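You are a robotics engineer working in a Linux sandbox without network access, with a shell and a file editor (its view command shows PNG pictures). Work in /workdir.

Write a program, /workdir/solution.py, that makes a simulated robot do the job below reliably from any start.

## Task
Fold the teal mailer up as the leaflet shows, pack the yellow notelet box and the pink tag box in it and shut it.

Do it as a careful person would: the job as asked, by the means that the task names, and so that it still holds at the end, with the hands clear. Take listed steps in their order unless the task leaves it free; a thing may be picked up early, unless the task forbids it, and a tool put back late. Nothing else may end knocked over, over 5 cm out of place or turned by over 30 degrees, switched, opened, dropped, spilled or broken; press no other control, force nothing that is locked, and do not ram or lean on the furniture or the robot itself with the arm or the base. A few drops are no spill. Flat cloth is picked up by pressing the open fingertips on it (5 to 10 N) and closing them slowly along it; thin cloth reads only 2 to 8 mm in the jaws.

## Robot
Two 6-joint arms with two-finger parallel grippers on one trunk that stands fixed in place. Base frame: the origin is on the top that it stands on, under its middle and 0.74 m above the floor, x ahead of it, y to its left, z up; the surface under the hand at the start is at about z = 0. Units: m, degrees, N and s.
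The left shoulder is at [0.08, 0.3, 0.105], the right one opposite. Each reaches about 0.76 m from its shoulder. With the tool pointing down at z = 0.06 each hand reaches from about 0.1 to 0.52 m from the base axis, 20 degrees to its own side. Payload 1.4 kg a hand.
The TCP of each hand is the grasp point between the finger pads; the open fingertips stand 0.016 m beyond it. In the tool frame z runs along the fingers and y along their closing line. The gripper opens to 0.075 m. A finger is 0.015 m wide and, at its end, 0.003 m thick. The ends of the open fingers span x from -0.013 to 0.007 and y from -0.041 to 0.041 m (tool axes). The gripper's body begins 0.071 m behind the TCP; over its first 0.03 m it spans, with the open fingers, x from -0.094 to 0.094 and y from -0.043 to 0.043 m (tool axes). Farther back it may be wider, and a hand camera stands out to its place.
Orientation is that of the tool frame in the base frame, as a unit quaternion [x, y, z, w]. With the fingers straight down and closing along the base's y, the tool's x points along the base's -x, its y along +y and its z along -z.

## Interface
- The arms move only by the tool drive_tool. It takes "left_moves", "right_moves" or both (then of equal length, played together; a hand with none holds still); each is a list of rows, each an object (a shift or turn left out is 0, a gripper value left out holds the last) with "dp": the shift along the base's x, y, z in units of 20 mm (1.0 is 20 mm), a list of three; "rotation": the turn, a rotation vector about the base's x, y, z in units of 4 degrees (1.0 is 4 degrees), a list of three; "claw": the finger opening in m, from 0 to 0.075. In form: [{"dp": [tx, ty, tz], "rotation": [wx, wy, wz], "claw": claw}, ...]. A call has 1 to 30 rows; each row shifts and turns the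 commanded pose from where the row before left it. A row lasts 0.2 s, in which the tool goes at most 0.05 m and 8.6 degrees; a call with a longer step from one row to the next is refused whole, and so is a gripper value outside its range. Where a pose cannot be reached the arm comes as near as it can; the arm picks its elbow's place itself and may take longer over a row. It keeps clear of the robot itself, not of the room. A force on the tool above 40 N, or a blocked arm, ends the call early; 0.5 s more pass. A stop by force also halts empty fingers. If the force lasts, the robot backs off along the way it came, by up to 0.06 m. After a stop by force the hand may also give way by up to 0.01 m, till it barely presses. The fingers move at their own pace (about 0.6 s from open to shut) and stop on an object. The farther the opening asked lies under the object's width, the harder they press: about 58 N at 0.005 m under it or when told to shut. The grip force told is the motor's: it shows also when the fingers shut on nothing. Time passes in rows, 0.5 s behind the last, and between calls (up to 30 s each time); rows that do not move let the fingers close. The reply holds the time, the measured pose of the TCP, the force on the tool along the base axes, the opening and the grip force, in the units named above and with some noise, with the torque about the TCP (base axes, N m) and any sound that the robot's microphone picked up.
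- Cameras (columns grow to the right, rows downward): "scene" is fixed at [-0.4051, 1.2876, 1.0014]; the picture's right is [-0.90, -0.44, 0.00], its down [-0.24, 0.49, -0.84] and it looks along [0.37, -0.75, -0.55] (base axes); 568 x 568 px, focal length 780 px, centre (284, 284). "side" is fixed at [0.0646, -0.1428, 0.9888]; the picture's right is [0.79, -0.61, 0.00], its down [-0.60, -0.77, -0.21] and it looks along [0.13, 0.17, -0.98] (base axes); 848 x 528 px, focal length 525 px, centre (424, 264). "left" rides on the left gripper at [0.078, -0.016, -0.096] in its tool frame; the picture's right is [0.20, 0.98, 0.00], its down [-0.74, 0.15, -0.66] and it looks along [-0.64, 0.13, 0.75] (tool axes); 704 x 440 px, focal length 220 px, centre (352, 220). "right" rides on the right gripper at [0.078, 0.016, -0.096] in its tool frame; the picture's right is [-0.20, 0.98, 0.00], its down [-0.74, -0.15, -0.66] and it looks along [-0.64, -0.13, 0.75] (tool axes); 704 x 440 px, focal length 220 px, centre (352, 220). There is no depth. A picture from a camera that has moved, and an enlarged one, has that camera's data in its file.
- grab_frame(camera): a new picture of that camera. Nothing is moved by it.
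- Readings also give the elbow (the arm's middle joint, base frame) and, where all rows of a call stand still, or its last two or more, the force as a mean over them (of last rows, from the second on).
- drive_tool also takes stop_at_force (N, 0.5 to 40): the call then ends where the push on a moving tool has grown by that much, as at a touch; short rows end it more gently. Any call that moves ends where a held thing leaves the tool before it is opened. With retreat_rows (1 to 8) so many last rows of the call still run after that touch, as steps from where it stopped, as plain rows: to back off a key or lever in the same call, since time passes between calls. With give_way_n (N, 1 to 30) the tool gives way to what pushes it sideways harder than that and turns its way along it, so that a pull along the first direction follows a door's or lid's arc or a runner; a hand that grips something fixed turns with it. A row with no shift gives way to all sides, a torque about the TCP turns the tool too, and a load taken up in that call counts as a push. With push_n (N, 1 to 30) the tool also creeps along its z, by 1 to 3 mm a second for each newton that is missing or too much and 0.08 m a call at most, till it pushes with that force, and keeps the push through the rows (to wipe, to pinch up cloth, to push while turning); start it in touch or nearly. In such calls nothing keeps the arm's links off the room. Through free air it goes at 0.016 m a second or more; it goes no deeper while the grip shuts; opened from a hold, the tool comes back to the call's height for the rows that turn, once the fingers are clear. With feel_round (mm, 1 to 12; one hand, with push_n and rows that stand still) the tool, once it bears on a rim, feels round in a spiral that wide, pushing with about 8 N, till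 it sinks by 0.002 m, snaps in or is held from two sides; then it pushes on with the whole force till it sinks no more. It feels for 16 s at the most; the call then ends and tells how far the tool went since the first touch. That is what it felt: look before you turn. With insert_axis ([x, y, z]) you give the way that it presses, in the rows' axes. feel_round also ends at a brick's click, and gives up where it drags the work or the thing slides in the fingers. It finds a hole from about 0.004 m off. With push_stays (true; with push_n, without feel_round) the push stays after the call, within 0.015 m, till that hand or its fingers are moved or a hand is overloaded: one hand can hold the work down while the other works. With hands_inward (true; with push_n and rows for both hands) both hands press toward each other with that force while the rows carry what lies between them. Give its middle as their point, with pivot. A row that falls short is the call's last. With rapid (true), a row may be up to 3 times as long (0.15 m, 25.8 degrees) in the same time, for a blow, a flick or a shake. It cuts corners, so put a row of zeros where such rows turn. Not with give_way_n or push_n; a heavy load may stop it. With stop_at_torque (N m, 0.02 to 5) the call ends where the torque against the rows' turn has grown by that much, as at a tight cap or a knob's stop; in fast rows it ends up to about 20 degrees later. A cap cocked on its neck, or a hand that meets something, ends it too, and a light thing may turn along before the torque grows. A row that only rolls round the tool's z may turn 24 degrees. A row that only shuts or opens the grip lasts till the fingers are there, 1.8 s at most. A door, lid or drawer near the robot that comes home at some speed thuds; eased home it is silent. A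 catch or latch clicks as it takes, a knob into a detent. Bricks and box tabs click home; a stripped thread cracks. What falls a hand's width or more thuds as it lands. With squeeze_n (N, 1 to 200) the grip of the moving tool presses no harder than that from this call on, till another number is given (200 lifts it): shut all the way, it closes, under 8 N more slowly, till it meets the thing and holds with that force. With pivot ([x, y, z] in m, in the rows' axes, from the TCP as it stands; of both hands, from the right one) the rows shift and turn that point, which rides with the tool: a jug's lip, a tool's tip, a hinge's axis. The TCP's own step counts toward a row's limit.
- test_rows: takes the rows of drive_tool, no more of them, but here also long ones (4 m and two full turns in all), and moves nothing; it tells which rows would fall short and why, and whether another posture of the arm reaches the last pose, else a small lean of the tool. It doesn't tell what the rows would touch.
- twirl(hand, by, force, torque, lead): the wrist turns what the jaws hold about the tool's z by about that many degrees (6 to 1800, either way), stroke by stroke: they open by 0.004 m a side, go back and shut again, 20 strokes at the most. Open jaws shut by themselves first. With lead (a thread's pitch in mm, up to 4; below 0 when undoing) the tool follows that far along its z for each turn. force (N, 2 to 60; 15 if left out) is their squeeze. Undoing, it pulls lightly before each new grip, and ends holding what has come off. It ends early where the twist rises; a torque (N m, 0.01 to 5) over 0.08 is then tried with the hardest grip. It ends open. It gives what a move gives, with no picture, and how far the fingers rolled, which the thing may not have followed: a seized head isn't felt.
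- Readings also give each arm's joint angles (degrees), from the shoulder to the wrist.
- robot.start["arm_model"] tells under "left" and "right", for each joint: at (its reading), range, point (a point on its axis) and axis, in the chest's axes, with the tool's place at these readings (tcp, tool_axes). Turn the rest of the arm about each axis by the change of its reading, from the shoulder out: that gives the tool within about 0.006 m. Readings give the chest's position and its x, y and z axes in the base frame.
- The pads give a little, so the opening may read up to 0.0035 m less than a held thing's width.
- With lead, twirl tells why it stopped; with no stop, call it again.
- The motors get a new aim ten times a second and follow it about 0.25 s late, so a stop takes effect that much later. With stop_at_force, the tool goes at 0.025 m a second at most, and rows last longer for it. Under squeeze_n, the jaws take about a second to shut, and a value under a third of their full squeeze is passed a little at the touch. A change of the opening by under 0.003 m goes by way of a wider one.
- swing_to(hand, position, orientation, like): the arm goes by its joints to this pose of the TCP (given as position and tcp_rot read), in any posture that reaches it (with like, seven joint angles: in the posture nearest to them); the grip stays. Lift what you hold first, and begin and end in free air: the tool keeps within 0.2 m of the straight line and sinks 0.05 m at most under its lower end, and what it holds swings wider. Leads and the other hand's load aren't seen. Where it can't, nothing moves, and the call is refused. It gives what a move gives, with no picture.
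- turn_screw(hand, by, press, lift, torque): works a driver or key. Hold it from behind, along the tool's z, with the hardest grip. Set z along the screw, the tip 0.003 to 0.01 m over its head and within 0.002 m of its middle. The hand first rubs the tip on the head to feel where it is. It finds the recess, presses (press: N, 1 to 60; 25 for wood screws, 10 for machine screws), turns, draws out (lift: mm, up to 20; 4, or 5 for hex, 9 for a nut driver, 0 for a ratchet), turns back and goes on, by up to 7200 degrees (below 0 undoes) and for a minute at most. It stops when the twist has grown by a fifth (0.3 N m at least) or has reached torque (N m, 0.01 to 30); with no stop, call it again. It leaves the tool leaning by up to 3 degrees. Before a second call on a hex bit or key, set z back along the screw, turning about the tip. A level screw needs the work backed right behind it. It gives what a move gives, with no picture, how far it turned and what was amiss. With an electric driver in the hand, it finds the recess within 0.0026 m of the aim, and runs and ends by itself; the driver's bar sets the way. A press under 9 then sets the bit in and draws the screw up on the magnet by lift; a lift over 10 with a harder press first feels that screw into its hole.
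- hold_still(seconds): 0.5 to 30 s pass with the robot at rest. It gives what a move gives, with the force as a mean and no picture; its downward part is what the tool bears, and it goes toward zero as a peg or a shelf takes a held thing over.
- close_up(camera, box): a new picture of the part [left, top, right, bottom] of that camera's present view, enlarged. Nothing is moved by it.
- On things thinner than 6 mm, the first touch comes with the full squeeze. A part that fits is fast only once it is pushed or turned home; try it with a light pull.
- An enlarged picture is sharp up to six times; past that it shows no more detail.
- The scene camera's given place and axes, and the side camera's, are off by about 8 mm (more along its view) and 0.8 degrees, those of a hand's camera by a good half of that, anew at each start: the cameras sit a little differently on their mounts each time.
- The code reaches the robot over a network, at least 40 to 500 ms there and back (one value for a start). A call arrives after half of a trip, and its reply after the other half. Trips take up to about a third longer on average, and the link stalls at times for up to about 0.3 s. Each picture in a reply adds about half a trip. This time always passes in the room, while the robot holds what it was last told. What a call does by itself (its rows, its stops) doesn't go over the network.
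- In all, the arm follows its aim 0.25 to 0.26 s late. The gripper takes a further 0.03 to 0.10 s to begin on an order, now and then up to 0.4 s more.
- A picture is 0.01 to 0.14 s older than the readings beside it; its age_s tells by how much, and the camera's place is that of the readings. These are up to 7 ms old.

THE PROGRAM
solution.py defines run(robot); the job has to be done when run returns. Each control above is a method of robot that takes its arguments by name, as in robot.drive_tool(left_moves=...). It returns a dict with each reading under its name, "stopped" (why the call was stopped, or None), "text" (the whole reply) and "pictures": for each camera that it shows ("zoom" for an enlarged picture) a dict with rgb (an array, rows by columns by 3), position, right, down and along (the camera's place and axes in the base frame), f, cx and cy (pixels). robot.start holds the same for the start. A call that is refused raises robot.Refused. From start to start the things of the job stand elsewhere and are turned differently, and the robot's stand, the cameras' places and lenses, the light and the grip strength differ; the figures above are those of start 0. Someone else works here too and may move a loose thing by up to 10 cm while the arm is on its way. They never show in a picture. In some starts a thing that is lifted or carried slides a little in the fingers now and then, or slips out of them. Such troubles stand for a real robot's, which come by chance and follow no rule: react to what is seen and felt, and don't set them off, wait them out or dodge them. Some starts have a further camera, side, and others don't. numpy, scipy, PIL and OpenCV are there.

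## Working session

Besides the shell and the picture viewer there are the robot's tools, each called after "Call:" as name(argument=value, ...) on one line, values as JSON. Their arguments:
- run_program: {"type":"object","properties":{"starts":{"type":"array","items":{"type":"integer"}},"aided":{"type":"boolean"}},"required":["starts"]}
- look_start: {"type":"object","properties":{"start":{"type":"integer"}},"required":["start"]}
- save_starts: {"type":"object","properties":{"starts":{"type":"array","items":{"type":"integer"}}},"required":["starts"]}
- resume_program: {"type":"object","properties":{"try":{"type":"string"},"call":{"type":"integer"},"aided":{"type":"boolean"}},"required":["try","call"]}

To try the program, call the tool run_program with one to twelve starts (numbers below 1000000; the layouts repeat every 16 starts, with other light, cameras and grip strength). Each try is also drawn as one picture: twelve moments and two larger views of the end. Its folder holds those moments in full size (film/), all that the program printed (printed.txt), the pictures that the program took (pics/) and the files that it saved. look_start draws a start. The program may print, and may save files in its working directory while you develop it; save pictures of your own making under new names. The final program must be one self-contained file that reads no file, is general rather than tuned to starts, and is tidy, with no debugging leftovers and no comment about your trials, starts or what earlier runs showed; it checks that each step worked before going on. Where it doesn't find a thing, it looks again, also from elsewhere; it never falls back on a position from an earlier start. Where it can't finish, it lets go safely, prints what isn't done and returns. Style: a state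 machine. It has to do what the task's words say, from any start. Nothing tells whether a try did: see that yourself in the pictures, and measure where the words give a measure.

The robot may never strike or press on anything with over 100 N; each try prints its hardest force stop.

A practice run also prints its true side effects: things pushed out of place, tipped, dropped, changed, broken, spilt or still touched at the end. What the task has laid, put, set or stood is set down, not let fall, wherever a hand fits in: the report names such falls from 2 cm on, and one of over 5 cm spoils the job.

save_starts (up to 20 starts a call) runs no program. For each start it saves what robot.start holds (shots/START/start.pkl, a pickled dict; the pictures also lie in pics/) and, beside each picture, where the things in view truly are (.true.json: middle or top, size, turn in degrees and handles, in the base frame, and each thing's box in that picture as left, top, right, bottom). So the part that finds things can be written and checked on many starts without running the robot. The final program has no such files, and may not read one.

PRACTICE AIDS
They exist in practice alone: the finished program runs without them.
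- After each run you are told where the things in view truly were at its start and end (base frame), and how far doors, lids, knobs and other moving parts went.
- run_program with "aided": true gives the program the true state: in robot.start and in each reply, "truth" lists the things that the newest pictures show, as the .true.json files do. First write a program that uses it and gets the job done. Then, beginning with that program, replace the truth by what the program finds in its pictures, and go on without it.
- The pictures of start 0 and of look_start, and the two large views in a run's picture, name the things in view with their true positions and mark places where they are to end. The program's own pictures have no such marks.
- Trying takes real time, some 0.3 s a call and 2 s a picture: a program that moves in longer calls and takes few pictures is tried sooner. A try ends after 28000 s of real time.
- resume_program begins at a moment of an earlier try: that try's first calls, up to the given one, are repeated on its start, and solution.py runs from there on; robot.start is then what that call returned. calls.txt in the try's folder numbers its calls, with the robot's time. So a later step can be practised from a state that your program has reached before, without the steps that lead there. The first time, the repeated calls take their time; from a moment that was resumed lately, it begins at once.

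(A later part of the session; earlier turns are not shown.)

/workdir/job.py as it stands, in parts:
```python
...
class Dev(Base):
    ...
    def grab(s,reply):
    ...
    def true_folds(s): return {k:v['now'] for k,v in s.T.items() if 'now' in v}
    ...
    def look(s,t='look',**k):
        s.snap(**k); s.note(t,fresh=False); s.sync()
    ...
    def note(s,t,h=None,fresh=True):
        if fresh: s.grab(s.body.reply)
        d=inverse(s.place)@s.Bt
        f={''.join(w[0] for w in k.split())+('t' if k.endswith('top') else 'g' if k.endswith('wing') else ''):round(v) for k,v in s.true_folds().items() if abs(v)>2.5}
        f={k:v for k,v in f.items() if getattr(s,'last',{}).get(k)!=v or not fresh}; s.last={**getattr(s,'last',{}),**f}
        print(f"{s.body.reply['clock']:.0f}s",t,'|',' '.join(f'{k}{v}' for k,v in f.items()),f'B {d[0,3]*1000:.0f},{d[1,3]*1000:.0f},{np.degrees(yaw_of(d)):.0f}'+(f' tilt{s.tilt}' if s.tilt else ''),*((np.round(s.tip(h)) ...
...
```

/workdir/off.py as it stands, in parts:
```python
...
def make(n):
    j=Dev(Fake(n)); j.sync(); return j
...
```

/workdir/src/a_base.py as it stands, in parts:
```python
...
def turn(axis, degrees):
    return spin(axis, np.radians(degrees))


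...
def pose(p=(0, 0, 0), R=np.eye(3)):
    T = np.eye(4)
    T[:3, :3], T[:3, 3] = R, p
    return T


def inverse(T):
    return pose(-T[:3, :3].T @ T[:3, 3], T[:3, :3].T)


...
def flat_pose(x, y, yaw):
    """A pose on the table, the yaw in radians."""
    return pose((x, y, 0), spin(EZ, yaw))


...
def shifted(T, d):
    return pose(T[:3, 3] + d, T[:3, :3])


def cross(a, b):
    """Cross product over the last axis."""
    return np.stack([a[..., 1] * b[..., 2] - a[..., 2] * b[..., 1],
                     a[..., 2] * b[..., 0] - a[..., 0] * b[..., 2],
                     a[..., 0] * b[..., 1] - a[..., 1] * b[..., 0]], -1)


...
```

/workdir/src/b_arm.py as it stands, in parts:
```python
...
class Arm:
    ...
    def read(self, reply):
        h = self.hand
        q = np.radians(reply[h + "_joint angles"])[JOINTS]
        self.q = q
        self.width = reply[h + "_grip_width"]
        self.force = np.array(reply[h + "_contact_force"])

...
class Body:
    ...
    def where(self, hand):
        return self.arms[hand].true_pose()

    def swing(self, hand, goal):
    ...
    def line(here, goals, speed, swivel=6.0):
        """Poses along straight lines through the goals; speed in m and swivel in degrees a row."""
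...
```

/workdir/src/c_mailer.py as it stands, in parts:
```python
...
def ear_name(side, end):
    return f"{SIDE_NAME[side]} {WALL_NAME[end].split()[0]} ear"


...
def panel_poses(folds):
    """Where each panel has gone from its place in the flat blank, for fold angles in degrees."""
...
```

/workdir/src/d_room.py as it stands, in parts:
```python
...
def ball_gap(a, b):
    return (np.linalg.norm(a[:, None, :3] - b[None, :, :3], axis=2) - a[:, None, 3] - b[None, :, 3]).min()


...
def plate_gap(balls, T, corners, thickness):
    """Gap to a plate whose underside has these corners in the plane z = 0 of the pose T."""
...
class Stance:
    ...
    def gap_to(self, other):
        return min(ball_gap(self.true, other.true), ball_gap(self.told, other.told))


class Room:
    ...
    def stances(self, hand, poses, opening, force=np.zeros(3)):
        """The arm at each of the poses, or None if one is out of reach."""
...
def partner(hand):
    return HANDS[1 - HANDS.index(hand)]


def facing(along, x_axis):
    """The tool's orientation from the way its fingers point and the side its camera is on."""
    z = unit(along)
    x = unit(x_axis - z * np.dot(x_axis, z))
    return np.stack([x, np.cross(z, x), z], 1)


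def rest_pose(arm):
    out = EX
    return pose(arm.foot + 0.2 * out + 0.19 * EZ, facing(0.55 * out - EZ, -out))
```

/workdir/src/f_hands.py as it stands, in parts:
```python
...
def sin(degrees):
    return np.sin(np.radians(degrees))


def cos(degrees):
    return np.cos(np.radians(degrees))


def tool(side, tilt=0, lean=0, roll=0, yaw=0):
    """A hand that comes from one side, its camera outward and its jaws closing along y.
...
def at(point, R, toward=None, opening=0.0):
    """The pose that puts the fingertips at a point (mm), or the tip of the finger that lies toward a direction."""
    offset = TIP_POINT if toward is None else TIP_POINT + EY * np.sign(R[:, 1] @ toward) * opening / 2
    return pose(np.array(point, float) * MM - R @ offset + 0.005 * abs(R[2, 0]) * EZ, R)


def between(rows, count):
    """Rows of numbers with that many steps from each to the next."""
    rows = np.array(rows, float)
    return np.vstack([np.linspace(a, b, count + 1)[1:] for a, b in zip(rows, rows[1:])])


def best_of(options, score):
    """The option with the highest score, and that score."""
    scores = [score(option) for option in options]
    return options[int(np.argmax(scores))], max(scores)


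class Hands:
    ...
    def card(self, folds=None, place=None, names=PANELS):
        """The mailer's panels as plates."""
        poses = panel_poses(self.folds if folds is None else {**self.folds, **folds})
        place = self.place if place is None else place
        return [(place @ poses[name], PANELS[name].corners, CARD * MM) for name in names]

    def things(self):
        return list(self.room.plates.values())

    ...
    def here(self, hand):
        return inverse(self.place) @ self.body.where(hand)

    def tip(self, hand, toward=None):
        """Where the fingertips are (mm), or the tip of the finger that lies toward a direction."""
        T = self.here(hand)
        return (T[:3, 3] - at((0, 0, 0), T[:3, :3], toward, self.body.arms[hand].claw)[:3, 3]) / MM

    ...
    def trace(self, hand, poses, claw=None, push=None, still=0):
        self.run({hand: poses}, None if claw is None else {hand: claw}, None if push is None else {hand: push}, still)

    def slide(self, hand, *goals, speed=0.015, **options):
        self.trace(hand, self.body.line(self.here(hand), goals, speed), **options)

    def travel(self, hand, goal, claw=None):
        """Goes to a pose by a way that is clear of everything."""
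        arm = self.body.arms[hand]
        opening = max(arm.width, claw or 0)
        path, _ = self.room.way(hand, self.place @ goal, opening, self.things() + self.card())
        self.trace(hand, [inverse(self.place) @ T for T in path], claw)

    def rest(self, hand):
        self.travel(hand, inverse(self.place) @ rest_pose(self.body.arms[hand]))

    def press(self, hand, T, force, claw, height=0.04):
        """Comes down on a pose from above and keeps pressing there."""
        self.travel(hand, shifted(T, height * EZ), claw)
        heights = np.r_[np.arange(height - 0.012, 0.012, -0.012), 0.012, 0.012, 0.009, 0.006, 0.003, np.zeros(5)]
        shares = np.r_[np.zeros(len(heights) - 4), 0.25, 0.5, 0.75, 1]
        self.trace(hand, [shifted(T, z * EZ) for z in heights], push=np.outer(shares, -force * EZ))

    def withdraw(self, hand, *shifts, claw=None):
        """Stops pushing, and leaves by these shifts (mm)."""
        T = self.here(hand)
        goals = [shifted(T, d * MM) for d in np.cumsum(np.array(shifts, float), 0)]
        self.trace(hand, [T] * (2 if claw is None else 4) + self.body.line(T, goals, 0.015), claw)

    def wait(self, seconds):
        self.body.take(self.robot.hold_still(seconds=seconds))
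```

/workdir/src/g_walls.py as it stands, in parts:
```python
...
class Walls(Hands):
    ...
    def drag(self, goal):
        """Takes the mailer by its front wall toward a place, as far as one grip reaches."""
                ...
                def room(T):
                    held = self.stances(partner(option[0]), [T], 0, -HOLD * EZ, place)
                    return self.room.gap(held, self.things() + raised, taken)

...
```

```bash
cd /workdir
cat > solution.py <<'EOF'
import sys; sys.path.insert(0,'/workdir')
from job import *
def lift(j,hand,fold,out,L,R,opening,N,up,top,name):
  pad=lambda a,r,dz=0: at(fold+r*(out*cos(a)+EZ*sin(a))+dz*EZ,R,out,opening)
  def say(t):
        j.grab(j.body.reply); A=j.body.arms[hand]; F=j.place[:3,:3].T@A.force; p=j.tip(hand,out)-fold
        print(t,p,'r %.1f a %.1f'%(np.hypot(p@out,p[2]),np.degrees(np.arctan2(p[2],p@out))),F,{k:v for k,v in j.true_folds().items() if abs(v)>1})
  j.press(hand,pad(0,L+9,-2),2,opening); j.grab(j.robot.grab_frame(camera=hand))
  j.trace(hand,[pad(0,L+d,-1) for d in (6,4,2,0,0,0)],push=np.outer([0.3,0.5,0.7,0.9,1,1],-N*out)-1*EZ,still=1); say('seat')
  t=j.tip(hand,out)-fold; r=t@out; z0=t[2]
  for A in ([0,1,2,4,6,8,10,12],np.arange(15,31,3),np.arange(33,top+1,3)):
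      j.trace(hand,[pad(x,r,z0) for x in A],still=1,push=[up*min(1,.3+x/6)*(EZ*cos(x)-out*sin(x))-N*(out*cos(x-5)+EZ*sin(x-5)) for x in A]); say(A[-1])
  j.trace(hand,[pad(a,L+6) for a in np.linspace(top,10,8)]+[pad(10,L+14)]); say('off')
def run(robot):
  j=Dev(robot,'020_start15/state.pkl'); j.look()
  j.rest('left'); j.press('right',at((10,-85,-4),tool(-1,30,0)),12,0.0)
  lift(j,'left',np.array([85,-82,0.]),EX,52,tool(1,7,0,roll=-90),0.06,6,2,60,'')
  j.withdraw('left',(0,0,40)); j.rest('left'); j.withdraw('right',(0,0,40)); j.look()
  j.press('right',at((10,0,-4),tool(-1,30,0)),12,0.0)
  lift(j,'left',np.array([150,0,0.]),EX,58.8,tool(1,7,0,roll=-90),0.06,6,2,60,'')
  j.withdraw('left',(0,0,40)); j.rest('left'); j.withdraw('right',(0,0,40)); j.look()
  j.press('left',at((-10,-85,-4),tool(1,30,0)),12,0.0)
  lift(j,'right',np.array([-85,-82,0.]),-EX,52,tool(-1,0,0,roll=-90),0.0,5,2,60,'')
  j.withdraw('right',(0,0,40)); j.rest('right'); j.withdraw('left',(0,0,40)); j.look()
  j.press('left',at((-10,0,-4),tool(1,30,0)),12,0.0)
  lift(j,'right',np.array([-88,0,0.]),-EX,120.8,tool(-1,0,0,roll=-90),0.0,4,1.5,42,'')
  j.withdraw('right',(0,0,40)); j.rest('right'); j.withdraw('left',(0,0,40)); j.look()
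EOF
```

```text
(no output)
```

Call:
resume_program(try="020_start15", call=39, aided=true)

```text
start 15: the program crashed; ended at 144 s after 31 calls; force stops 0; side effects: none; picture: runs/033_start15/film.png
truly, at the start (base frame, m): teal mailer middle [0.217, 0.009, 0.002], turned 87.0 degrees; yellow notelet box middle [0.201, -0.343, 0.009], turned 94.0 degrees; teal mailer inside top [0.213, 0.009, 0.003], turned 87.0 degrees; pink tag box middle [0.238, 0.41, 0.009], turned -61.0 degrees; teal mailer left front ear middle [0.295, -0.105, 0.002], turned to -0.0 degrees (shut 90.0, open 0.0); teal mailer left inner wall middle [0.207, -0.172, 0.002], turned to 0.0 degrees (shut 90.0, open 0.0); teal mailer left wall top middle [0.209, -0.14, 0.002], turned to 0.0 degrees (shut 90.0, open 0.0); teal mailer left outer wall middle [0.21, -0.108, 0.002], turned to -0.0 degrees (shut 90.0, open 0.0); teal mailer right inner wall middle [0.228, 0.191, 0.002], turned to 0.0 degrees (shut 90.0, open 0.0); teal mailer front wall middle [0.302, 0.004, 0.002], turned to 0.0 degrees (shut 90.0, open 0.0); teal mailer right wall top middle [0.226, 0.159, 0.002], turned to 0.0 degrees (shut 90.0, open 0.0); teal mailer left back ear middle [0.127, -0.096, 0.002], turned to 0.0 degrees (shut 90.0, open 0.0); second type tray middle [0.195, 0.3, -0.202], turned 90.0 degrees; teal mailer right outer wall middle [0.224, 0.126, 0.002], turned to -0.0 degrees (shut 90.0, open 0.0); teal mailer right front ear middle [0.308, 0.114, 0.002], turned to -0.0 degrees (shut 90.0, open 0.0); teal mailer right back ear middle [0.14, 0.124, 0.002], turned to 0.0 degrees (shut 90.0, open 0.0)
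truly, at the end (base frame, m): teal mailer middle [0.217, 0.009, 0.002], turned 87.0 degrees; yellow notelet box middle [0.201, -0.343, 0.009], turned 94.0 degrees; teal mailer inside top [0.213, 0.01, 0.003], turned 87.0 degrees; pink tag box middle [0.238, 0.41, 0.009], turned -61.0 degrees; teal mailer front wall middle [0.302, 0.004, 0.002], turned to 0.0 degrees (shut 90.0, open 0.0); teal mailer back wall middle [0.132, 0.014, 0.002], turned to 0.0 degrees (shut 90.0, open 0.0); teal mailer right front ear middle [0.308, 0.114, 0.006], turned to 9.7 degrees (shut 90.0, open 0.0); teal mailer left outer wall middle [0.211, -0.108, 0.002], turned to 0.0 degrees (shut 90.0, open 0.0); teal mailer left front ear middle [0.295, -0.105, 0.002], turned to 0.0 degrees (shut 90.0, open 0.0); teal mailer right outer wall middle [0.224, 0.127, 0.002], turned to 0.0 degrees (shut 90.0, open 0.0); teal mailer left back ear middle [0.127, -0.095, 0.002], turned to 0.0 degrees (shut 90.0, open 0.0); teal mailer right back ear middle [0.14, 0.124, 0.002], turned to 0.0 degrees (shut 90.0, open 0.0); teal mailer left wall top middle [0.209, -0.14, 0.002], turned to -0.0 degrees (shut 90.0, open 0.0); teal mailer right wall top middle [0.226, 0.159, 0.002], turned to -0.0 degrees (shut 90.0, open 0.0); teal mailer lid middle [0.048, 0.019, 0.002], turned to -0.0 degrees (shut 90.0, open 0.0); teal mailer left inner wall middle [0.207, -0.172, 0.002], turned to -0.0 degrees (shut 90.0, open 0.0)
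truly, parts that move: teal mailer left front ear turns from 90 (shut) to 0 (open) degrees: -0 at the start, -0 to -0 on the way, 0 at the end; teal mailer left inner wall turns from 90 (shut) to 0 (open) degrees: 0 at the start, 0 to 0 on the way, -0 at the end; teal mailer left wall top turns from 90 (shut) to 0 (open) degrees: 0 at the start, 0 to 0 on the way, -0 at the end; teal mailer left outer wall turns from 90 (shut) to 0 (open) degrees: -0 at the start, -0 to -0 on the way, 0 at the end; teal mailer right inner wall turns from 90 (shut) to 0 (open) degrees: 0 at the start, 0 to 0 on the way, -0 at the end; teal mailer front wall turns from 90 (shut) to 0 (open) degrees: 0 at the start, 0 to 0 on the way, 0 at the end; teal mailer right wall top turns from 90 (shut) to 0 (open) degrees: 0 at the start, 0 to 0 on the way, -0 at the end; teal mailer left back ear turns from 90 (shut) to 0 (open) degrees: 0 at the start, 0 to 0 on the way, 0 at the end
82s look |  B 0,0,-0
seat [53.8  0.7 -0. ] r 53.8 a -0.0 [9.7 1.3 2.1] {}
12 [52.7 -0.1  9.5] r 53.5 a 10.2 [ 7.5  0.3 -2.4] {'right front ear': 9.9}
30 [49.  -0.4 21.5] r 53.6 a 23.7 [ 6.6 -0.8 -0.4] {'right front ear': 23.9}
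60 [46.8 -0.2 26.5] r 53.8 a 29.5 [ 7.7  0.4 -1.3] {'right front ear': 29.7}
off [74.3 -2.3  2.2] r 74.3 a 1.7 [-1.  -2.4  0.8] {'right front ear': 9.6}
114s look | rfe10 B 0,0,0
seat [75.3 -1.1 -0.6] r 75.3 a -0.4 [ 9.8  2.1 12.2] {'right front ear': 9.7}
12 [57.7 -9.1 10.2] r 58.6 a 10.0 [-0.1  0.8 -1.8] {'right front ear': 9.7}
30 [ 50.3 -10.6  30.4] r 58.8 a 31.1 [ 0.5 -0.4 -2.1] {'right front ear': 9.7}
60 [27.9 -8.7 53. ] r 59.9 a 62.2 [ 1.5  1.8 -1.4] {'right front ear': 9.7}
off [81.5  0.8  3.2] r 81.6 a 2.2 [-1.7 -0.6  0. ] {'right front ear': 9.7}
140s look | rfe10 B 0,0,-0
Traceback (most recent call last):
  File "solution.py", line 22, in run
    j.press('left',at((-10,-85,-4),tool(1,30,0)),12,0.0)
    ~~~~~~~^^^^^^^^^^^^^^^^^^^^^^^^^^^^^^^^^^^^^^^^^^^^^
  File "/workdir/src/f_hands.py", line 96, in press
    self.travel(hand, shifted(T, height * EZ), claw)
    ~~~~~~~~~~~^^^^^^^^^^^^^^^^^^^^^^^^^^^^^^^^^^^^^
  File "/workdir/src/f_hands.py", line 89, in travel
    self.trace(hand, [inverse(self.place) @ T for T in path], claw)
    ~~~~~~~~~~^^^^^^^^^^^^^^^^^^^^^^^^^^^^^^^^^^^^^^^^^^^^^^^^^^^^^
  File "/workdir/src/f_hands.py", line 79, in trace
    self.run({hand: poses}, None if claw is None else {hand: claw}, None if push is None else {hand: push}, still)
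    ~~~~~~~~^^^^^^^^^^^^^^^^^^^^^^^^^^^^^^^^^^^^^^^^^^^^^^^^^^^^^^^^^^^^^^^^^^^^^^^^^^^^^^^^^^^^^^^^^^^^^^^^^^^^^^
  File "/workdir/src/f_hands.py", line 76, in run
    raise Trouble(why)
lab.Trouble: left hand out of reach, approached as far as the arm can: row 15 (row 15: the arm would meet the other arm; short by 0.005 m and 1.0 degrees)
```

```bash
cd /workdir && sed -n 40,60p runs/033_start15/calls.txt | cut -c1-260; ls runs/033_start15
```

```text
40 82.5 s close_up
41 86.2 s drive_tool
42 88.4 s drive_tool
43 91.4 s drive_tool
44 93.6 s drive_tool
45 96.6 s drive_tool
46 96.7 s grab_frame
47 98.8 s drive_tool
48 101.2 s drive_tool
49 103.2 s drive_tool
50 106.0 s drive_tool
51 108.4 s drive_tool
52 110.0 s drive_tool
53 112.0 s drive_tool
54 113.8 s drive_tool
55 113.9 s close_up
56 115.2 s drive_tool
57 118.2 s drive_tool
58 120.2 s drive_tool
59 123.2 s drive_tool
60 123.3 s grab_frame
calls.txt
film
film.png
pics
printed.txt
solution.py
```

```bash
cd /workdir && python - <<'EOF'
s=open('solution.py').read()
s=s.replace("if abs(v)>1})","if abs(v)>1},np.degrees(A.q),np.degrees(A.aim-A.q),[(k,v) for k,v in j.body.reply.items() if isinstance(v,str) and k!='text'])")
s=s[:s.index("  j.press('right',at((10,0,-4)")]
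s=s.replace("j.withdraw('left',(0,0,40)); j.rest('left'); j.withdraw('right',(0,0,40)); j.look()","print(np.degrees(j.body.arms['left'].limits).T)")
open('solution.py','w').write(s)
EOF
```

```text
(no output)
```

Call:
resume_program(try="020_start15", call=39, aided=true)

```text
start 15: the program crashed; ended at 107 s after 12 calls; force stops 0; side effects: order box front is still touched; picture: runs/034_start15/film.png
truly, at the start (base frame, m): teal mailer middle [0.217, 0.009, 0.002], turned 87.0 degrees; yellow notelet box middle [0.201, -0.343, 0.009], turned 94.0 degrees; teal mailer inside top [0.213, 0.009, 0.003], turned 87.0 degrees; pink tag box middle [0.238, 0.41, 0.009], turned -61.0 degrees; teal mailer left front ear middle [0.295, -0.105, 0.002], turned to -0.0 degrees (shut 90.0, open 0.0); teal mailer left inner wall middle [0.207, -0.172, 0.002], turned to 0.0 degrees (shut 90.0, open 0.0); teal mailer left wall top middle [0.209, -0.14, 0.002], turned to 0.0 degrees (shut 90.0, open 0.0); teal mailer left outer wall middle [0.21, -0.108, 0.002], turned to -0.0 degrees (shut 90.0, open 0.0); teal mailer right inner wall middle [0.228, 0.191, 0.002], turned to 0.0 degrees (shut 90.0, open 0.0); teal mailer front wall middle [0.302, 0.004, 0.002], turned to 0.0 degrees (shut 90.0, open 0.0); teal mailer right wall top middle [0.226, 0.159, 0.002], turned to 0.0 degrees (shut 90.0, open 0.0); teal mailer left back ear middle [0.127, -0.096, 0.002], turned to 0.0 degrees (shut 90.0, open 0.0); second type tray middle [0.195, 0.3, -0.202], turned 90.0 degrees; teal mailer right outer wall middle [0.224, 0.126, 0.002], turned to -0.0 degrees (shut 90.0, open 0.0); teal mailer right front ear middle [0.308, 0.114, 0.002], turned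 to -0.0 degrees (shut 90.0, open 0.0); teal mailer right back ear middle [0.14, 0.124, 0.002], turned to 0.0 degrees (shut 90.0, open 0.0)
truly, at the end (base frame, m): teal mailer middle [0.217, 0.009, 0.002], turned 87.0 degrees; yellow notelet box middle [0.201, -0.343, 0.009], turned 94.0 degrees; teal mailer inside top [0.213, 0.009, 0.003], turned 87.0 degrees; pink tag box middle [0.238, 0.41, 0.009], turned -61.0 degrees; teal mailer front wall middle [0.302, 0.004, 0.002], turned to 0.0 degrees (shut 90.0, open 0.0); teal mailer right front ear middle [0.308, 0.114, 0.005], turned to 7.9 degrees (shut 90.0, open 0.0); teal mailer right outer wall middle [0.224, 0.126, 0.002], turned to 0.0 degrees (shut 90.0, open 0.0); teal mailer right wall top middle [0.226, 0.159, 0.002], turned to -0.0 degrees (shut 90.0, open 0.0); teal mailer left front ear middle [0.295, -0.105, 0.002], turned to 0.0 degrees (shut 90.0, open 0.0); teal mailer right inner wall middle [0.228, 0.191, 0.002], turned to -0.0 degrees (shut 90.0, open 0.0); teal mailer left outer wall middle [0.211, -0.108, 0.002], turned to 0.0 degrees (shut 90.0, open 0.0); teal mailer back wall middle [0.132, 0.014, 0.002], turned to -0.0 degrees (shut 90.0, open 0.0); teal mailer left wall top middle [0.209, -0.14, 0.002], turned to -0.0 degrees (shut 90.0, open 0.0); teal mailer right back ear middle [0.14, 0.124, 0.002], turned to -0.0 degrees (shut 90.0, open 0.0); teal mailer left inner wall middle [0.207, -0.172, 0.002], turned to -0.0 degrees (shut 90.0, open 0.0); teal mailer left back ear middle [0.127, -0.096, 0.002], turned to -0.0 degrees (shut 90.0, open 0.0)
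truly, parts that move: teal mailer left front ear turns from 90 (shut) to 0 (open) degrees: -0 at the start, -0 to -0 on the way, 0 at the end; teal mailer left inner wall turns from 90 (shut) to 0 (open) degrees: 0 at the start, 0 to 0 on the way, -0 at the end; teal mailer left wall top turns from 90 (shut) to 0 (open) degrees: 0 at the start, 0 to 0 on the way, -0 at the end; teal mailer left outer wall turns from 90 (shut) to 0 (open) degrees: -0 at the start, -0 to -0 on the way, 0 at the end; teal mailer right inner wall turns from 90 (shut) to 0 (open) degrees: 0 at the start, 0 to 0 on the way, -0 at the end; teal mailer front wall turns from 90 (shut) to 0 (open) degrees: 0 at the start, 0 to 0 on the way, 0 at the end; teal mailer right wall top turns from 90 (shut) to 0 (open) degrees: 0 at the start, 0 to 0 on the way, -0 at the end; teal mailer left back ear turns from 90 (shut) to 0 (open) degrees: 0 at the start, 0 to 0 on the way, -0 at the end
82s look |  B 0,0,-0
seat [53.3 -0.3  0.2] r 53.3 a 0.2 [9.9 2.4 1.8] {} [ 31.   18.  108.2  50.   84.7  27.8] [ 2.   1.1 -1.6 -5.1 -5.9  2.8] []
12 [52.5 -0.6  9.8] r 53.4 a 10.6 [ 7.  -0.4 -1.6] {'right front ear': 10.2} [ 31.3  17.7 106.2  52.8  85.   27. ] [ 1.8 -1.9 -1.6 -3.2 -4.7  2.5] []
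30 [49.5 -0.7 20.1] r 53.4 a 22.1 [ 6.7 -0.9 -0.6] {'right front ear': 22.2} [ 31.6  17.1 104.5  54.9  85.   28.4] [ 2.4 -1.4 -2.6 -2.2 -4.2  3.2] []
60 [45.7 -0.6 26.5] r 52.9 a 30.1 [ 8.1  1.4 -1.4] {'right front ear': 7.9} [ 32.7  17.3 102.8  56.6  86.2  29.9] [ 3.8  1.8 -6.   0.9 -3.3  4.1] []
Traceback (most recent call last):
  File "solution.py", line 17, in run
    lift(j,'left',np.array([85,-82,0.]),EX,52,tool(1,7,0,roll=-90),0.06,6,2,60,'')
    ~~~~^^^^^^^^^^^^^^^^^^^^^^^^^^^^^^^^^^^^^^^^^^^^^^^^^^^^^^^^^^^^^^^^^^^^^^^^^^
  File "solution.py", line 13, in lift
    j.trace(hand,[pad(a,L+6) for a in np.linspace(top,10,8)]+[pad(10,L+14)]); say('off')
    ~~~~~~~^^^^^^^^^^^^^^^^^^^^^^^^^^^^^^^^^^^^^^^^^^^^^^^^^^^^^^^^^^^^^^^^^
  File "/workdir/src/f_hands.py", line 79, in trace
    self.run({hand: poses}, None if claw is None else {hand: claw}, None if push is None else {hand: push}, still)
    ~~~~~~~~^^^^^^^^^^^^^^^^^^^^^^^^^^^^^^^^^^^^^^^^^^^^^^^^^^^^^^^^^^^^^^^^^^^^^^^^^^^^^^^^^^^^^^^^^^^^^^^^^^^^^^
  File "/workdir/src/f_hands.py", line 76, in run
    raise Trouble(why)
lab.Trouble: left hand out of reach, approached as far as the arm can: row 1 (row 1: the arm would meet the other arm; short by 0.026 m and 2.0 degrees)
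```

```bash
cd /workdir && python - <<'EOF'
s=open('solution.py').read()
s=s.replace("say(A[-1])","say(A[-1]); print('gap',j.room.now('left').gap_to(j.room.now('right')),ball_gap(j.room.now('left').true,j.room.now('right').true))")
s=s.replace("  j.trace(hand,[pad(a,L+6)","  print(j.body.reply['text'][:1500]); print(list(j.body.reply)); return\n  j.trace(hand,[pad(a,L+6)")
open('solution.py','w').write(s)
EOF
```

```text
(no output)
```

Call:
resume_program(try="020_start15", call=39, aided=true)

```text
start 15: the program crashed; ended at 104 s after 11 calls; force stops 0; side effects: order box front is still touched; order box right front ear is still touched; picture: runs/035_start15/film.png
truly, at the start (base frame, m): teal mailer middle [0.217, 0.009, 0.002], turned 87.0 degrees; yellow notelet box middle [0.201, -0.343, 0.009], turned 94.0 degrees; teal mailer inside top [0.213, 0.009, 0.003], turned 87.0 degrees; pink tag box middle [0.238, 0.41, 0.009], turned -61.0 degrees; teal mailer left front ear middle [0.295, -0.105, 0.002], turned to -0.0 degrees (shut 90.0, open 0.0); teal mailer left inner wall middle [0.207, -0.172, 0.002], turned to 0.0 degrees (shut 90.0, open 0.0); teal mailer left wall top middle [0.209, -0.14, 0.002], turned to 0.0 degrees (shut 90.0, open 0.0); teal mailer left outer wall middle [0.21, -0.108, 0.002], turned to -0.0 degrees (shut 90.0, open 0.0); teal mailer right inner wall middle [0.228, 0.191, 0.002], turned to 0.0 degrees (shut 90.0, open 0.0); teal mailer front wall middle [0.302, 0.004, 0.002], turned to 0.0 degrees (shut 90.0, open 0.0); teal mailer right wall top middle [0.226, 0.159, 0.002], turned to 0.0 degrees (shut 90.0, open 0.0); teal mailer left back ear middle [0.127, -0.096, 0.002], turned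 to 0.0 degrees (shut 90.0, open 0.0); second type tray middle [0.195, 0.3, -0.202], turned 90.0 degrees; teal mailer right outer wall middle [0.224, 0.126, 0.002], turned to -0.0 degrees (shut 90.0, open 0.0); teal mailer right front ear middle [0.308, 0.114, 0.002], turned to -0.0 degrees (shut 90.0, open 0.0); teal mailer right back ear middle [0.14, 0.124, 0.002], turned to 0.0 degrees (shut 90.0, open 0.0)
truly, at the end (base frame, m): teal mailer middle [0.217, 0.009, 0.002], turned 87.0 degrees; yellow notelet box middle [0.201, -0.343, 0.009], turned 94.0 degrees; teal mailer inside top [0.213, 0.009, 0.003], turned 87.0 degrees; pink tag box middle [0.238, 0.41, 0.009], turned -61.0 degrees; teal mailer front wall middle [0.302, 0.004, 0.002], turned to 0.0 degrees (shut 90.0, open 0.0); teal mailer right front ear middle [0.307, 0.112, 0.011], turned to 22.9 degrees (shut 90.0, open 0.0); teal mailer right outer wall middle [0.224, 0.126, 0.002], turned to 0.0 degrees (shut 90.0, open 0.0); teal mailer right wall top middle [0.226, 0.159, 0.002], turned to -0.0 degrees (shut 90.0, open 0.0); teal mailer left front ear middle [0.295, -0.105, 0.002], turned to 0.0 degrees (shut 90.0, open 0.0); teal mailer right inner wall middle [0.228, 0.191, 0.002], turned to -0.0 degrees (shut 90.0, open 0.0); teal mailer left outer wall middle [0.211, -0.108, 0.002], turned to 0.0 degrees (shut 90.0, open 0.0); teal mailer back wall middle [0.132, 0.014, 0.002], turned to -0.0 degrees (shut 90.0, open 0.0); teal mailer right back ear middle [0.14, 0.124, 0.002], turned to -0.0 degrees (shut 90.0, open 0.0); teal mailer left wall top middle [0.209, -0.14, 0.002], turned to -0.0 degrees (shut 90.0, open 0.0); teal mailer left inner wall middle [0.207, -0.172, 0.002], turned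 to -0.0 degrees (shut 90.0, open 0.0); teal mailer left back ear middle [0.127, -0.096, 0.002], turned to -0.0 degrees (shut 90.0, open 0.0)
truly, parts that move: teal mailer left front ear turns from 90 (shut) to 0 (open) degrees: -0 at the start, -0 to -0 on the way, 0 at the end; teal mailer left inner wall turns from 90 (shut) to 0 (open) degrees: 0 at the start, 0 to 0 on the way, -0 at the end; teal mailer left wall top turns from 90 (shut) to 0 (open) degrees: 0 at the start, 0 to 0 on the way, -0 at the end; teal mailer left outer wall turns from 90 (shut) to 0 (open) degrees: -0 at the start, -0 to -0 on the way, 0 at the end; teal mailer right inner wall turns from 90 (shut) to 0 (open) degrees: 0 at the start, 0 to 0 on the way, -0 at the end; teal mailer front wall turns from 90 (shut) to 0 (open) degrees: 0 at the start, 0 to 0 on the way, 0 at the end; teal mailer right wall top turns from 90 (shut) to 0 (open) degrees: 0 at the start, 0 to 0 on the way, -0 at the end; teal mailer left back ear turns from 90 (shut) to 0 (open) degrees: 0 at the start, 0 to 0 on the way, -0 at the end
82s look |  B 0,0,-0
seat [53.4  0.4 -0.1] r 53.4 a -0.2 [9.7 2.  1.4] {} [ 31.   18.  108.3  50.   84.6  27.7] [ 2.   1.1 -1.7 -5.1 -5.8  2.9] []
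12 [52.7 -0.1 10.1] r 53.6 a 10.8 [ 6.5  0.1 -0.5] {'right front ear': 10.4} [ 31.2  17.5 106.4  52.7  85.   27.7] [ 1.8 -1.7 -1.8 -3.1 -4.7  2.5] []
gap 0.008567647516026965 0.018101948402520197
30 [49.5 -0.3 20.6] r 53.6 a 22.6 [ 7.4 -0.7 -0.2] {'right front ear': 22.7} [ 31.8  17.  104.5  55.   85.3  28.5] [ 2.2 -1.3 -2.6 -2.4 -4.5  3.1] []
gap 0.0029046379713320684 0.011007266267817763
Traceback (most recent call last):
  File "solution.py", line 18, in run
    lift(j,'left',np.array([85,-82,0.]),EX,52,tool(1,7,0,roll=-90),0.06,6,2,60,'')
    ~~~~^^^^^^^^^^^^^^^^^^^^^^^^^^^^^^^^^^^^^^^^^^^^^^^^^^^^^^^^^^^^^^^^^^^^^^^^^^
  File "solution.py", line 12, in lift
    j.trace(hand,[pad(x,r,z0) for x in A],still=1,push=[up*min(1,.3+x/6)*(EZ*cos(x)-out*sin(x))-N*(out*cos(x-5)+EZ*sin(x-5)) for x in A]); say(A[-1]); print('gap',j.room.now('left').gap_to(j.room.now('right')),ball_gap(j.room.now('left').true,j.room.now('right').true))
    ~~~~~~~^^^^^^^^^^^^^^^^^^^^^^^^^^^^^^^^^^^^^^^^^^^^^^^^^^^^^^^^^^^^^^^^^^^^^^^^^^^^^^^^^^^^^^^^^^^^^^^^^^^^^^^^^^^^^^^^^^^^^^^^^^^^^^
  File "/workdir/src/f_hands.py", line 79, in trace
    self.run({hand: poses}, None if claw is None else {hand: claw}, None if push is None else {hand: push}, still)
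    ~~~~~~~~^^^^^^^^^^^^^^^^^^^^^^^^^^^^^^^^^^^^^^^^^^^^^^^^^^^^^^^^^^^^^^^^^^^^^^^^^^^^^^^^^^^^^^^^^^^^^^^^^^^^^^
  File "/workdir/src/f_hands.py", line 76, in run
    raise Trouble(why)
lab.Trouble: left hand out of reach, approached as far as the arm can: row 1 (row 1: the arm would meet the other arm; short by 0.009 m and 2.0 degrees)
```

```bash
cd /workdir
cat off.py; cat > d6.py <<'EOF'
from job import *
import off,itertools
def on(name,u,v,psi,flip,folds):
    w=np.array([cos(psi),sin(psi),0]); R=facing(-w,flip*np.cross(EZ,w))
    return panel_poses(folds)[name]@pose(np.array([u,v,CARD/2])*MM-R@TIP_POINT,R)
j=off.make(6); j.room.plates={}
j.place=flat_pose(0.215,0,np.radians(-90))
def gp(hand,T,folds,skip,opening=0.004,others=(),force=(0,0,0)):
    st=j.stances(hand,[T],opening,force)
    if st is None: return (-99,-99)
    pl=j.card(folds,names=[n for n in PANELS if n not in skip])
    balls=st[0].true
    g={n:plate_gap(balls,*p) for n,p in zip([n for n in PANELS if n not in skip],pl)}
    k=min(g,key=g.get)
    return round(j.room.gap(st,[],others)*1000),round(g[k]*1000),k
if __name__=='__main__':
  ear=ear_name(-1,1)
  print('raise')
  for eps in (90,70):
   for flip in (1,-1):
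    for psi in (150,160,170):
        r=[]
        for a in (0,30,60,93):
            f={ear:eps,ear_name(1,1):90,'back wall':a}
            r.append(gp('left',on(ear,-100,85,psi,flip,f),f,[ear])[:2])
        print(eps,flip,psi,r)
  print('click')
  for eps in (90,75,60):
   for flip in (1,-1):
    for psi in (115,125,135):
        r=[]
        for a in (54,92):
            f={ear:eps,ear_name(1,1):90,'back wall':a,'front wall':88,ear_name(-1,-1):88,ear_name(1,-1):88,'left wall top':50,'left inner wall':50}
            r.append(gp('left',on(ear,-115,88,psi,flip,f),f,[ear]))
        print(eps,flip,psi,r)
EOF
python d6.py
```

```text
"offline planning checks with a fake robot"
from job import *
class Fake:
    def __init__(s,n): s.start=pickle.load(open(f'shots/{n}/start.pkl','rb')); s.start['truth']=[t for c in ('scene','side','left','right') if os.path.exists(f'shots/{n}/pics/000_{c}.true.json') for t in json.load(open(f'shots/{n}/pics/000_{c}.true.json'))['things']]
def make(n):
    j=Dev(Fake(n)); j.sync(); return j
if __name__=='__main__':
    import time
    for n in range(16):
        j=make(n); t=time.time(); print(n,end=' ')
        try: j.front_lift_plan()
        except Trouble as e: print(e)
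        j.folds['front wall']=70; p=j.back_fold_plan(j.place); print('    back',round(p[0]*1000),p[1],round(time.time()-t,1))
raise
90 1 150 [(-4, 12), (65, 12), (65, 12), (-11, -14)]
90 1 160 [(28, 12), (65, 12), (49, 12), (-34, -6)]
90 1 170 [(58, 13), (65, 13), (25, 13), (-56, -14)]
90 -1 150 [(-92, 12), (-42, 12), (8, 12), (-15, -11)]
90 -1 160 [(-76, 12), (-28, 12), (18, 12), (-36, -13)]
90 -1 170 [(-61, 12), (-15, 12), (18, 6), (-56, -31)]
70 1 150 [(27, 12), (65, 12), (65, 12), (-10, -13)]
70 1 160 [(51, 13), (65, 13), (47, 13), (-34, -6)]
70 1 170 [(65, 13), (65, 13), (24, 13), (-56, -14)]
70 -1 150 [(-142, 12), (-102, 12), (-71, 12), (-74, -11)]
70 -1 160 [(-119, 12), (-84, 12), (-63, 12), (-104, -13)]
70 -1 170 [(-96, 13), (-67, 13), (-60, 1), (-158, -31)]
click
90 1 115 [(47, -9, 'left lid wing'), (65, -9, 'left lid wing')]
90 1 125 [(65, -6, 'lid'), (54, -6, 'left lid wing')]
90 1 135 [(65, 14, 'lid'), (30, 9, 'left front ear')]
90 -1 115 [(-49, -6, 'left lid wing'), (29, -6, 'left lid wing')]
90 -1 125 [(-32, 12, 'left lid wing'), (45, -10, 'front wall')]
90 -1 135 [(-16, 26, 'back wall'), (23, -7, 'front wall')]
75 1 115 [(59, -12, 'lid'), (65, -12, 'lid')]
75 1 125 [(65, -9, 'left lid wing'), (54, -9, 'left lid wing')]
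75 1 135 [(65, 10, 'left lid wing'), (30, 10, 'left front ear')]
75 -1 115 [(-106, -6, 'left lid wing'), (-34, -6, 'left lid wing')]
75 -1 125 [(-90, 9, 'left lid wing'), (-23, -1, 'left front ear')]
75 -1 135 [(-74, 22, 'left inner wall'), (-16, -1, 'left front ear')]
60 1 115 [(65, -13, 'left lid wing'), (47, -13, 'left lid wing')]
60 1 125 [(65, -11, 'left lid wing'), (26, -11, 'left lid wing')]
60 1 135 [(65, 4, 'left lid wing'), (12, 4, 'left lid wing')]
60 -1 115 [(-169, -6, 'left lid wing'), (-106, -6, 'left lid wing')]
60 -1 125 [(-155, 5, 'left lid wing'), (-101, -3, 'left inner wall')]
60 -1 135 [(-139, 5, 'left inner wall'), (-100, -8, 'left inner wall')]
```

```bash
cd /workdir && cp src/g_walls.py v/g_walls_old.txt && python - <<'EOF'
s=open('src/f_hands.py').read()
s=s.replace('''def between(rows, count):''','''def grip_on(name, u, v, way, flip=1):
    """The pose that pinches a panel of the flat blank at a point (mm), the wrist lying that way (degrees) from it."""
    back = np.array([cos(way), sin(way), 0])
    R = facing(-back, flip * np.cross(EZ, back))
    return pose(np.array([u, v, CARD / 2]) * MM - R @ TIP_POINT, R)


def about(name, angle):
    """The motion of turning by an angle about a panel's fold."""
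    panel = PANELS[name]
    R = turn(panel.axis, angle)
    return pose(panel.pivot - R @ panel.pivot, R)


def between(rows, count):''')
s=s.replace('''def grip_on(name, u, v, way, flip=1):
    """The pose that pinches a panel of the flat blank at''','''def grip_on(u, v, way, flip=1):
    """The pose that pinches the flat blank at''')
s=s.replace('''    def rest(self, hand):
        self.travel(hand, inverse(self.place) @ rest_pose(self.body.arms[hand]))
''','''    def rest(self, hand):
        arm = self.body.arms[hand]
        if np.abs(gap(self.body.where(hand), rest_pose(arm))).max() > 0.03:
            self.travel(hand, inverse(self.place) @ rest_pose(arm))
        if np.abs((arm.aim - arm.q) / FRICTION).max() > 1.8:
            self.body.swing(hand, rest_pose(arm))

    def leave(self, hand, *shifts, claw=None):
        self.withdraw(hand, *(shifts or [(0, 0, 50)]), claw=claw)
        self.rest(hand)
''')
open('src/f_hands.py','w').write(s)
EOF
cat > src/g_walls.py <<'EOF'


# ---------------------------------------------------------------- flaps and walls

HOLD = 14.0                                  # N with which a hand holds the card down
BITE = 6.0                                   # N with which a finger bears on an edge to lift it
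WIDE = 0.075
ROOMY = 0.02                                 # a gap beyond which more is no better
TIGHT = 0.003                                # the least gap that is dared
WORK_PLACE = flat_pose(0.235, 0, -np.pi / 2)
HAND_AT = dict(zip(SIDES, HANDS))


class Flap:
    """A flap that lies flat and folds about a line along y. Its measures are in mm."""

    def __init__(self, side, fold, length, v):
        self.side, self.length = side, length
        self.fold, self.out = np.array([side * fold, v, 0]), side * EX

    def radial(self, angle):
        return self.out * cos(angle) + EZ * sin(angle)

    def pad(self, angle, radius, roll, lean=0):
        """The open jaws, the outer pad at the flap's edge."""
        return at(self.fold + radius * self.radial(angle), tool(self.side, 7, lean, roll), self.out, 0.06)

    def plough(self, roll, lean=0, count=4):
        """Poses and forces with which the shut fingers go under the lifted flap and fold it right over."""
        # angle, share of the length, tilt and force
        steps = between([(14, 1.3, 25, 0), (2, 1.25, 25, 0), (5, 0.92, 25, 1), (20, 0.8, 25, 2), (45, 0.82, 22, 2),
                         (70, 0.85, 18, 2), (95, 0.75, 14, 2), (120, 0.72, 12, 2), (145, 0.72, 10, 3),
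                         (168, 0.72, 10, 4)], count)
        return ([at(self.fold + share * self.length * self.radial(a), tool(self.side, tilt, lean, roll))
                 for a, share, tilt, _ in steps], [force * self.radial(a + 90) for a, _, _, force in steps])


class Walls(Hands):
    """Raises the front and back walls and folds their ears in."""

    def lift_edge(self, hand, flap, roll, lean, top):
        """Bears on a flat flap's edge with a pad and takes it up by friction. Tells whether it held."""
        def pad(angle, radius, z):
            return shifted(flap.pad(angle, radius, roll, lean), z * MM * EZ)

        def reached():
            return self.tip(hand, flap.out) - flap.fold

        self.press(hand, pad(0, flap.length + 9, -2), 2, 0.06)
        self.trace(hand, [pad(0, flap.length + d, -1) for d in (6, 4, 2, 0, 0, 0)], still=1,
                   push=np.outer([0.3, 0.5, 0.7, 0.9, 1, 1], -BITE * flap.out) - EZ)
        radius, table = reached() @ flap.out, reached()[2]
        self.note(f"seat {radius:.1f} {table:.1f}", hand)
        angles = np.r_[0, 1, 2:12:2, 12:top:3, top]
        self.trace(hand, [pad(a, radius, table) for a in angles], still=1,
                   push=[min(2, 0.6 + a / 3) * flap.radial(a + 90) - BITE * flap.radial(a - 5) for a in angles])
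        held = np.hypot(reached() @ flap.out, reached()[2]) > radius - 8
        self.note(f"lifted {held}", hand)
        self.trace(hand, [pad(a, radius + 4, table) for a in np.linspace(top, 25, 6)] + [pad(25, radius + 25, 0)] * 2)
        return held

    def fold_over(self, hand, flap, roll, lean, seconds):
        poses, forces = flap.plough(roll, lean)
        self.slide(hand, poses[0], claw=0.0, still=2)
        self.trace(hand, poses, push=forces)
        self.wait(seconds)
        self.note("over", hand)
        self.trace(hand, poses[:len(poses) // 2:-2])
        self.withdraw(hand, (flap.side * 8, 0, 35))

    def handle_plan(self):
        """The back ear that is easiest to fold as the blank lies, with the hands' roles and turns."""
        def work(option):
            hand, side, roll = option
            flap = Flap(side, EAR_FOLD, 52, 80)
            poses, forces = flap.plough(roll, count=1)
            parts = [self.stances(hand, [flap.pad(0, 61, roll)], 0.06),
                     self.stances(hand, [flap.pad(a, 52, roll) for a in (0, 70)], 0.06, -BITE * flap.out),
                     self.stances(hand, poses, 0, -2 * flap.out),
                     self.stances(hand, [self.ear_grip(side, 155, 0)], 0.05)]
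            return None if None in parts else sum(parts, [])

        plans = []
        for option in [(hand, side, roll) for hand in HANDS for side in SIDES for roll in (90, -90)]:
            taken, side = work(option), option[1]
            if taken:
                holds = [at((-side * u, 82, 2), tool(-side, tilt, 0, roll)) for u in (70, 45) for tilt in (0, 15, 30)
                         for roll in (90, -90, 0)]
                hold, room = best_of(holds, lambda T: min(ROOMY, self.room.gap(
                    self.stances(partner(option[0]), [T], 0, -HOLD * EZ), self.things(), taken)))
                plans.append((min(room, self.room.gap(taken, self.things())), option, hold))
        return max(plans, key=lambda plan: plan[0], default=(UNREACHABLE, None, None))

    def fold_handle(self):
        room, (hand, side, roll), hold = self.handle_plan()
        self.note(f"plan {hand} {side} {roll} room {room * 1000:.0f}")
        flap = Flap(side, EAR_FOLD, 52, 80)
        self.rest(hand)
        self.press(partner(hand), hold, HOLD, 0.0)
        if self.lift_edge(hand, flap, roll, 0, 70):
            self.fold_over(hand, flap, roll, 0, 2)
        self.leave(hand)
        self.leave(partner(hand))
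        return hand, side

    def ear_grip(self, side, way, wall):
        """The pinch on a back ear that stands square to its wall."""
        ear = ear_name(side, 1)
        G = grip_on(side * (100 if way > 145 else 115), 86, 90 - side * (way - 90), -side)
        return panel_poses({ear: 90, "back wall": wall})[ear] @ G

    def pinch(self, hand, T, opening=0.05):
        """Comes along the fingers to a pose and shuts them on the card."""
        self.travel(hand, shifted(T, -0.06 * T[:3, 2]), opening)
        self.slide(hand, T, still=1)
        self.trace(hand, [T] * 5, np.linspace(0.8 * opening, 0, 5), still=2)
        self.note(f"grip {self.body.arms[hand].width}", hand)

    def let_go(self, hand, opening=0.04):
        self.leave(hand, -60 * self.here(hand)[:3, 2], claw=opening)

    def drag(self, hand, G, goal):
        """Takes the mailer to a place by the grip G."""
        places = self.body.line(self.place, [goal], 0.01, 3)
        self.trace(hand, [inverse(self.place) @ place @ G for place in places], still=1)
        self.place = goal

    def raise_walls(self, hand, side):
        """By the back ear, raises the back wall and tips the floor up against the held front wall."""
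        def grip(wall, floor=0):
            return about("front wall", -floor) @ self.ear_grip(side, 155, wall - floor)

        self.pinch(hand, grip(0))
        self.trace(hand, [grip(a) for a in range(0, 41, 4)], push=-3 * EZ)
        self.note("raised", hand)
        self.drag(hand, grip(40), WORK_PLACE)
        self.note("dragged", hand)
        other = partner(hand)
        self.press(other, at((-side * 40, -82, 2), tool(-side, 20, 8)), HOLD, 0.0)
        self.trace(hand, [grip(max(40, a + 15), a) for a in np.arange(0, 66, 2.5)], push=-2 * EZ)
        self.note("tipped", hand)
        self.wait(8)
        self.trace(hand, [grip(80, a) for a in np.arange(62, 34, -3)])
        self.leave(other)
        self.trace(hand, [grip(80, a) for a in np.arange(33, -1, -3)], push=-4 * EZ)
        self.note("down", hand)
        self.wait(10)
        self.trace(hand, [grip(a) for a in range(80, 43, -4)], push=-2 * EZ)
        self.folds.update({"back wall": 44, "front wall": 30})
        self.let_go(hand)
EOF
cat > d6.py <<'EOF'
from job import *
import off,time
for n in range(16):
    j=off.make(n); t=time.time(); p=j.handle_plan(); 
    j.room.plates={k:v for k,v in j.room.plates.items() if k=='leaflet'}; p2=j.handle_plan()
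    print(n,round(p[0]*1000),p[1],'| no boxes',round(p2[0]*1000),p2[1],round(time.time()-t,1))
j=off.make(6); j.room.plates={}; j.place=WORK_PLACE
for side in SIDES:
  hand=HAND_AT[side]
  grip=lambda wall,floor=0: about("front wall",-floor)@j.ear_grip(side,155,wall-floor)
  H=j.stances(partner(hand),[at((-side * 40, -82, 2), tool(-side, 20, 8))],0,-14*EZ)
  print(round(1000*j.room.gap(H)),[round(1000*j.room.gap(j.stances(hand,[grip(w,f)]),[],H)) for w,f in ((0,0),(40,0),(40,25),(60,45),(80,65),(80,35),(80,0))], grip(80,65)[:3,3]*1000)
  print([round(1000*min(plate_gap(H[0].true,*p) for p in j.card({'back wall':w-f},WORK_PLACE@about('front wall',-f),[n for n in PANELS if 'front' not in n]))) for w,f in ((80,65),(80,50),(80,35))])
EOF
python d6.py
```

```text
0 -7 ('right', 1, 90) | no boxes -7 ('right', 1, 90) 1.1
1 -35 ('left', -1, 90) | no boxes -35 ('left', -1, 90) 0.8
2 20 ('right', 1, 90) | no boxes 20 ('right', 1, 90) 1.1
3 -20 ('right', 1, 90) | no boxes -20 ('right', 1, 90) 1.1
4 -32 ('right', -1, -90) | no boxes -32 ('right', -1, -90) 1.0
5 -11 ('right', -1, 90) | no boxes -11 ('right', -1, 90) 1.1
6 20 ('left', -1, 90) | no boxes 20 ('left', -1, 90) 0.7
7 -34 ('right', 1, 90) | no boxes -34 ('right', 1, 90) 1.0
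8 -38 ('left', 1, -90) | no boxes -38 ('left', 1, -90) 1.1
9 20 ('left', 1, -90) | no boxes 20 ('left', 1, -90) 1.1
10 -1000 ('right', -1, 90) | no boxes -1000 ('right', -1, 90) 0.6
11 -52 ('right', 1, 90) | no boxes -52 ('right', 1, 90) 0.8
12 10 ('right', 1, 90) | no boxes 10 ('right', 1, 90) 0.7
13 -20 ('right', -1, -90) | no boxes -20 ('right', -1, -90) 1.0
14 -2 ('right', -1, 90) | no boxes -2 ('right', -1, 90) 1.1
15 4 ('left', 1, -90) | no boxes 4 ('left', 1, -90) 0.7
7 [0, 37, 44, 40, 29, 15, 8] [-85.  -32.4 143.5]
[19, 19, 20]
7 [1, 38, 45, 41, 29, 15, 8] [ 85.  -32.4 143.5]
[19, 19, 20]
```

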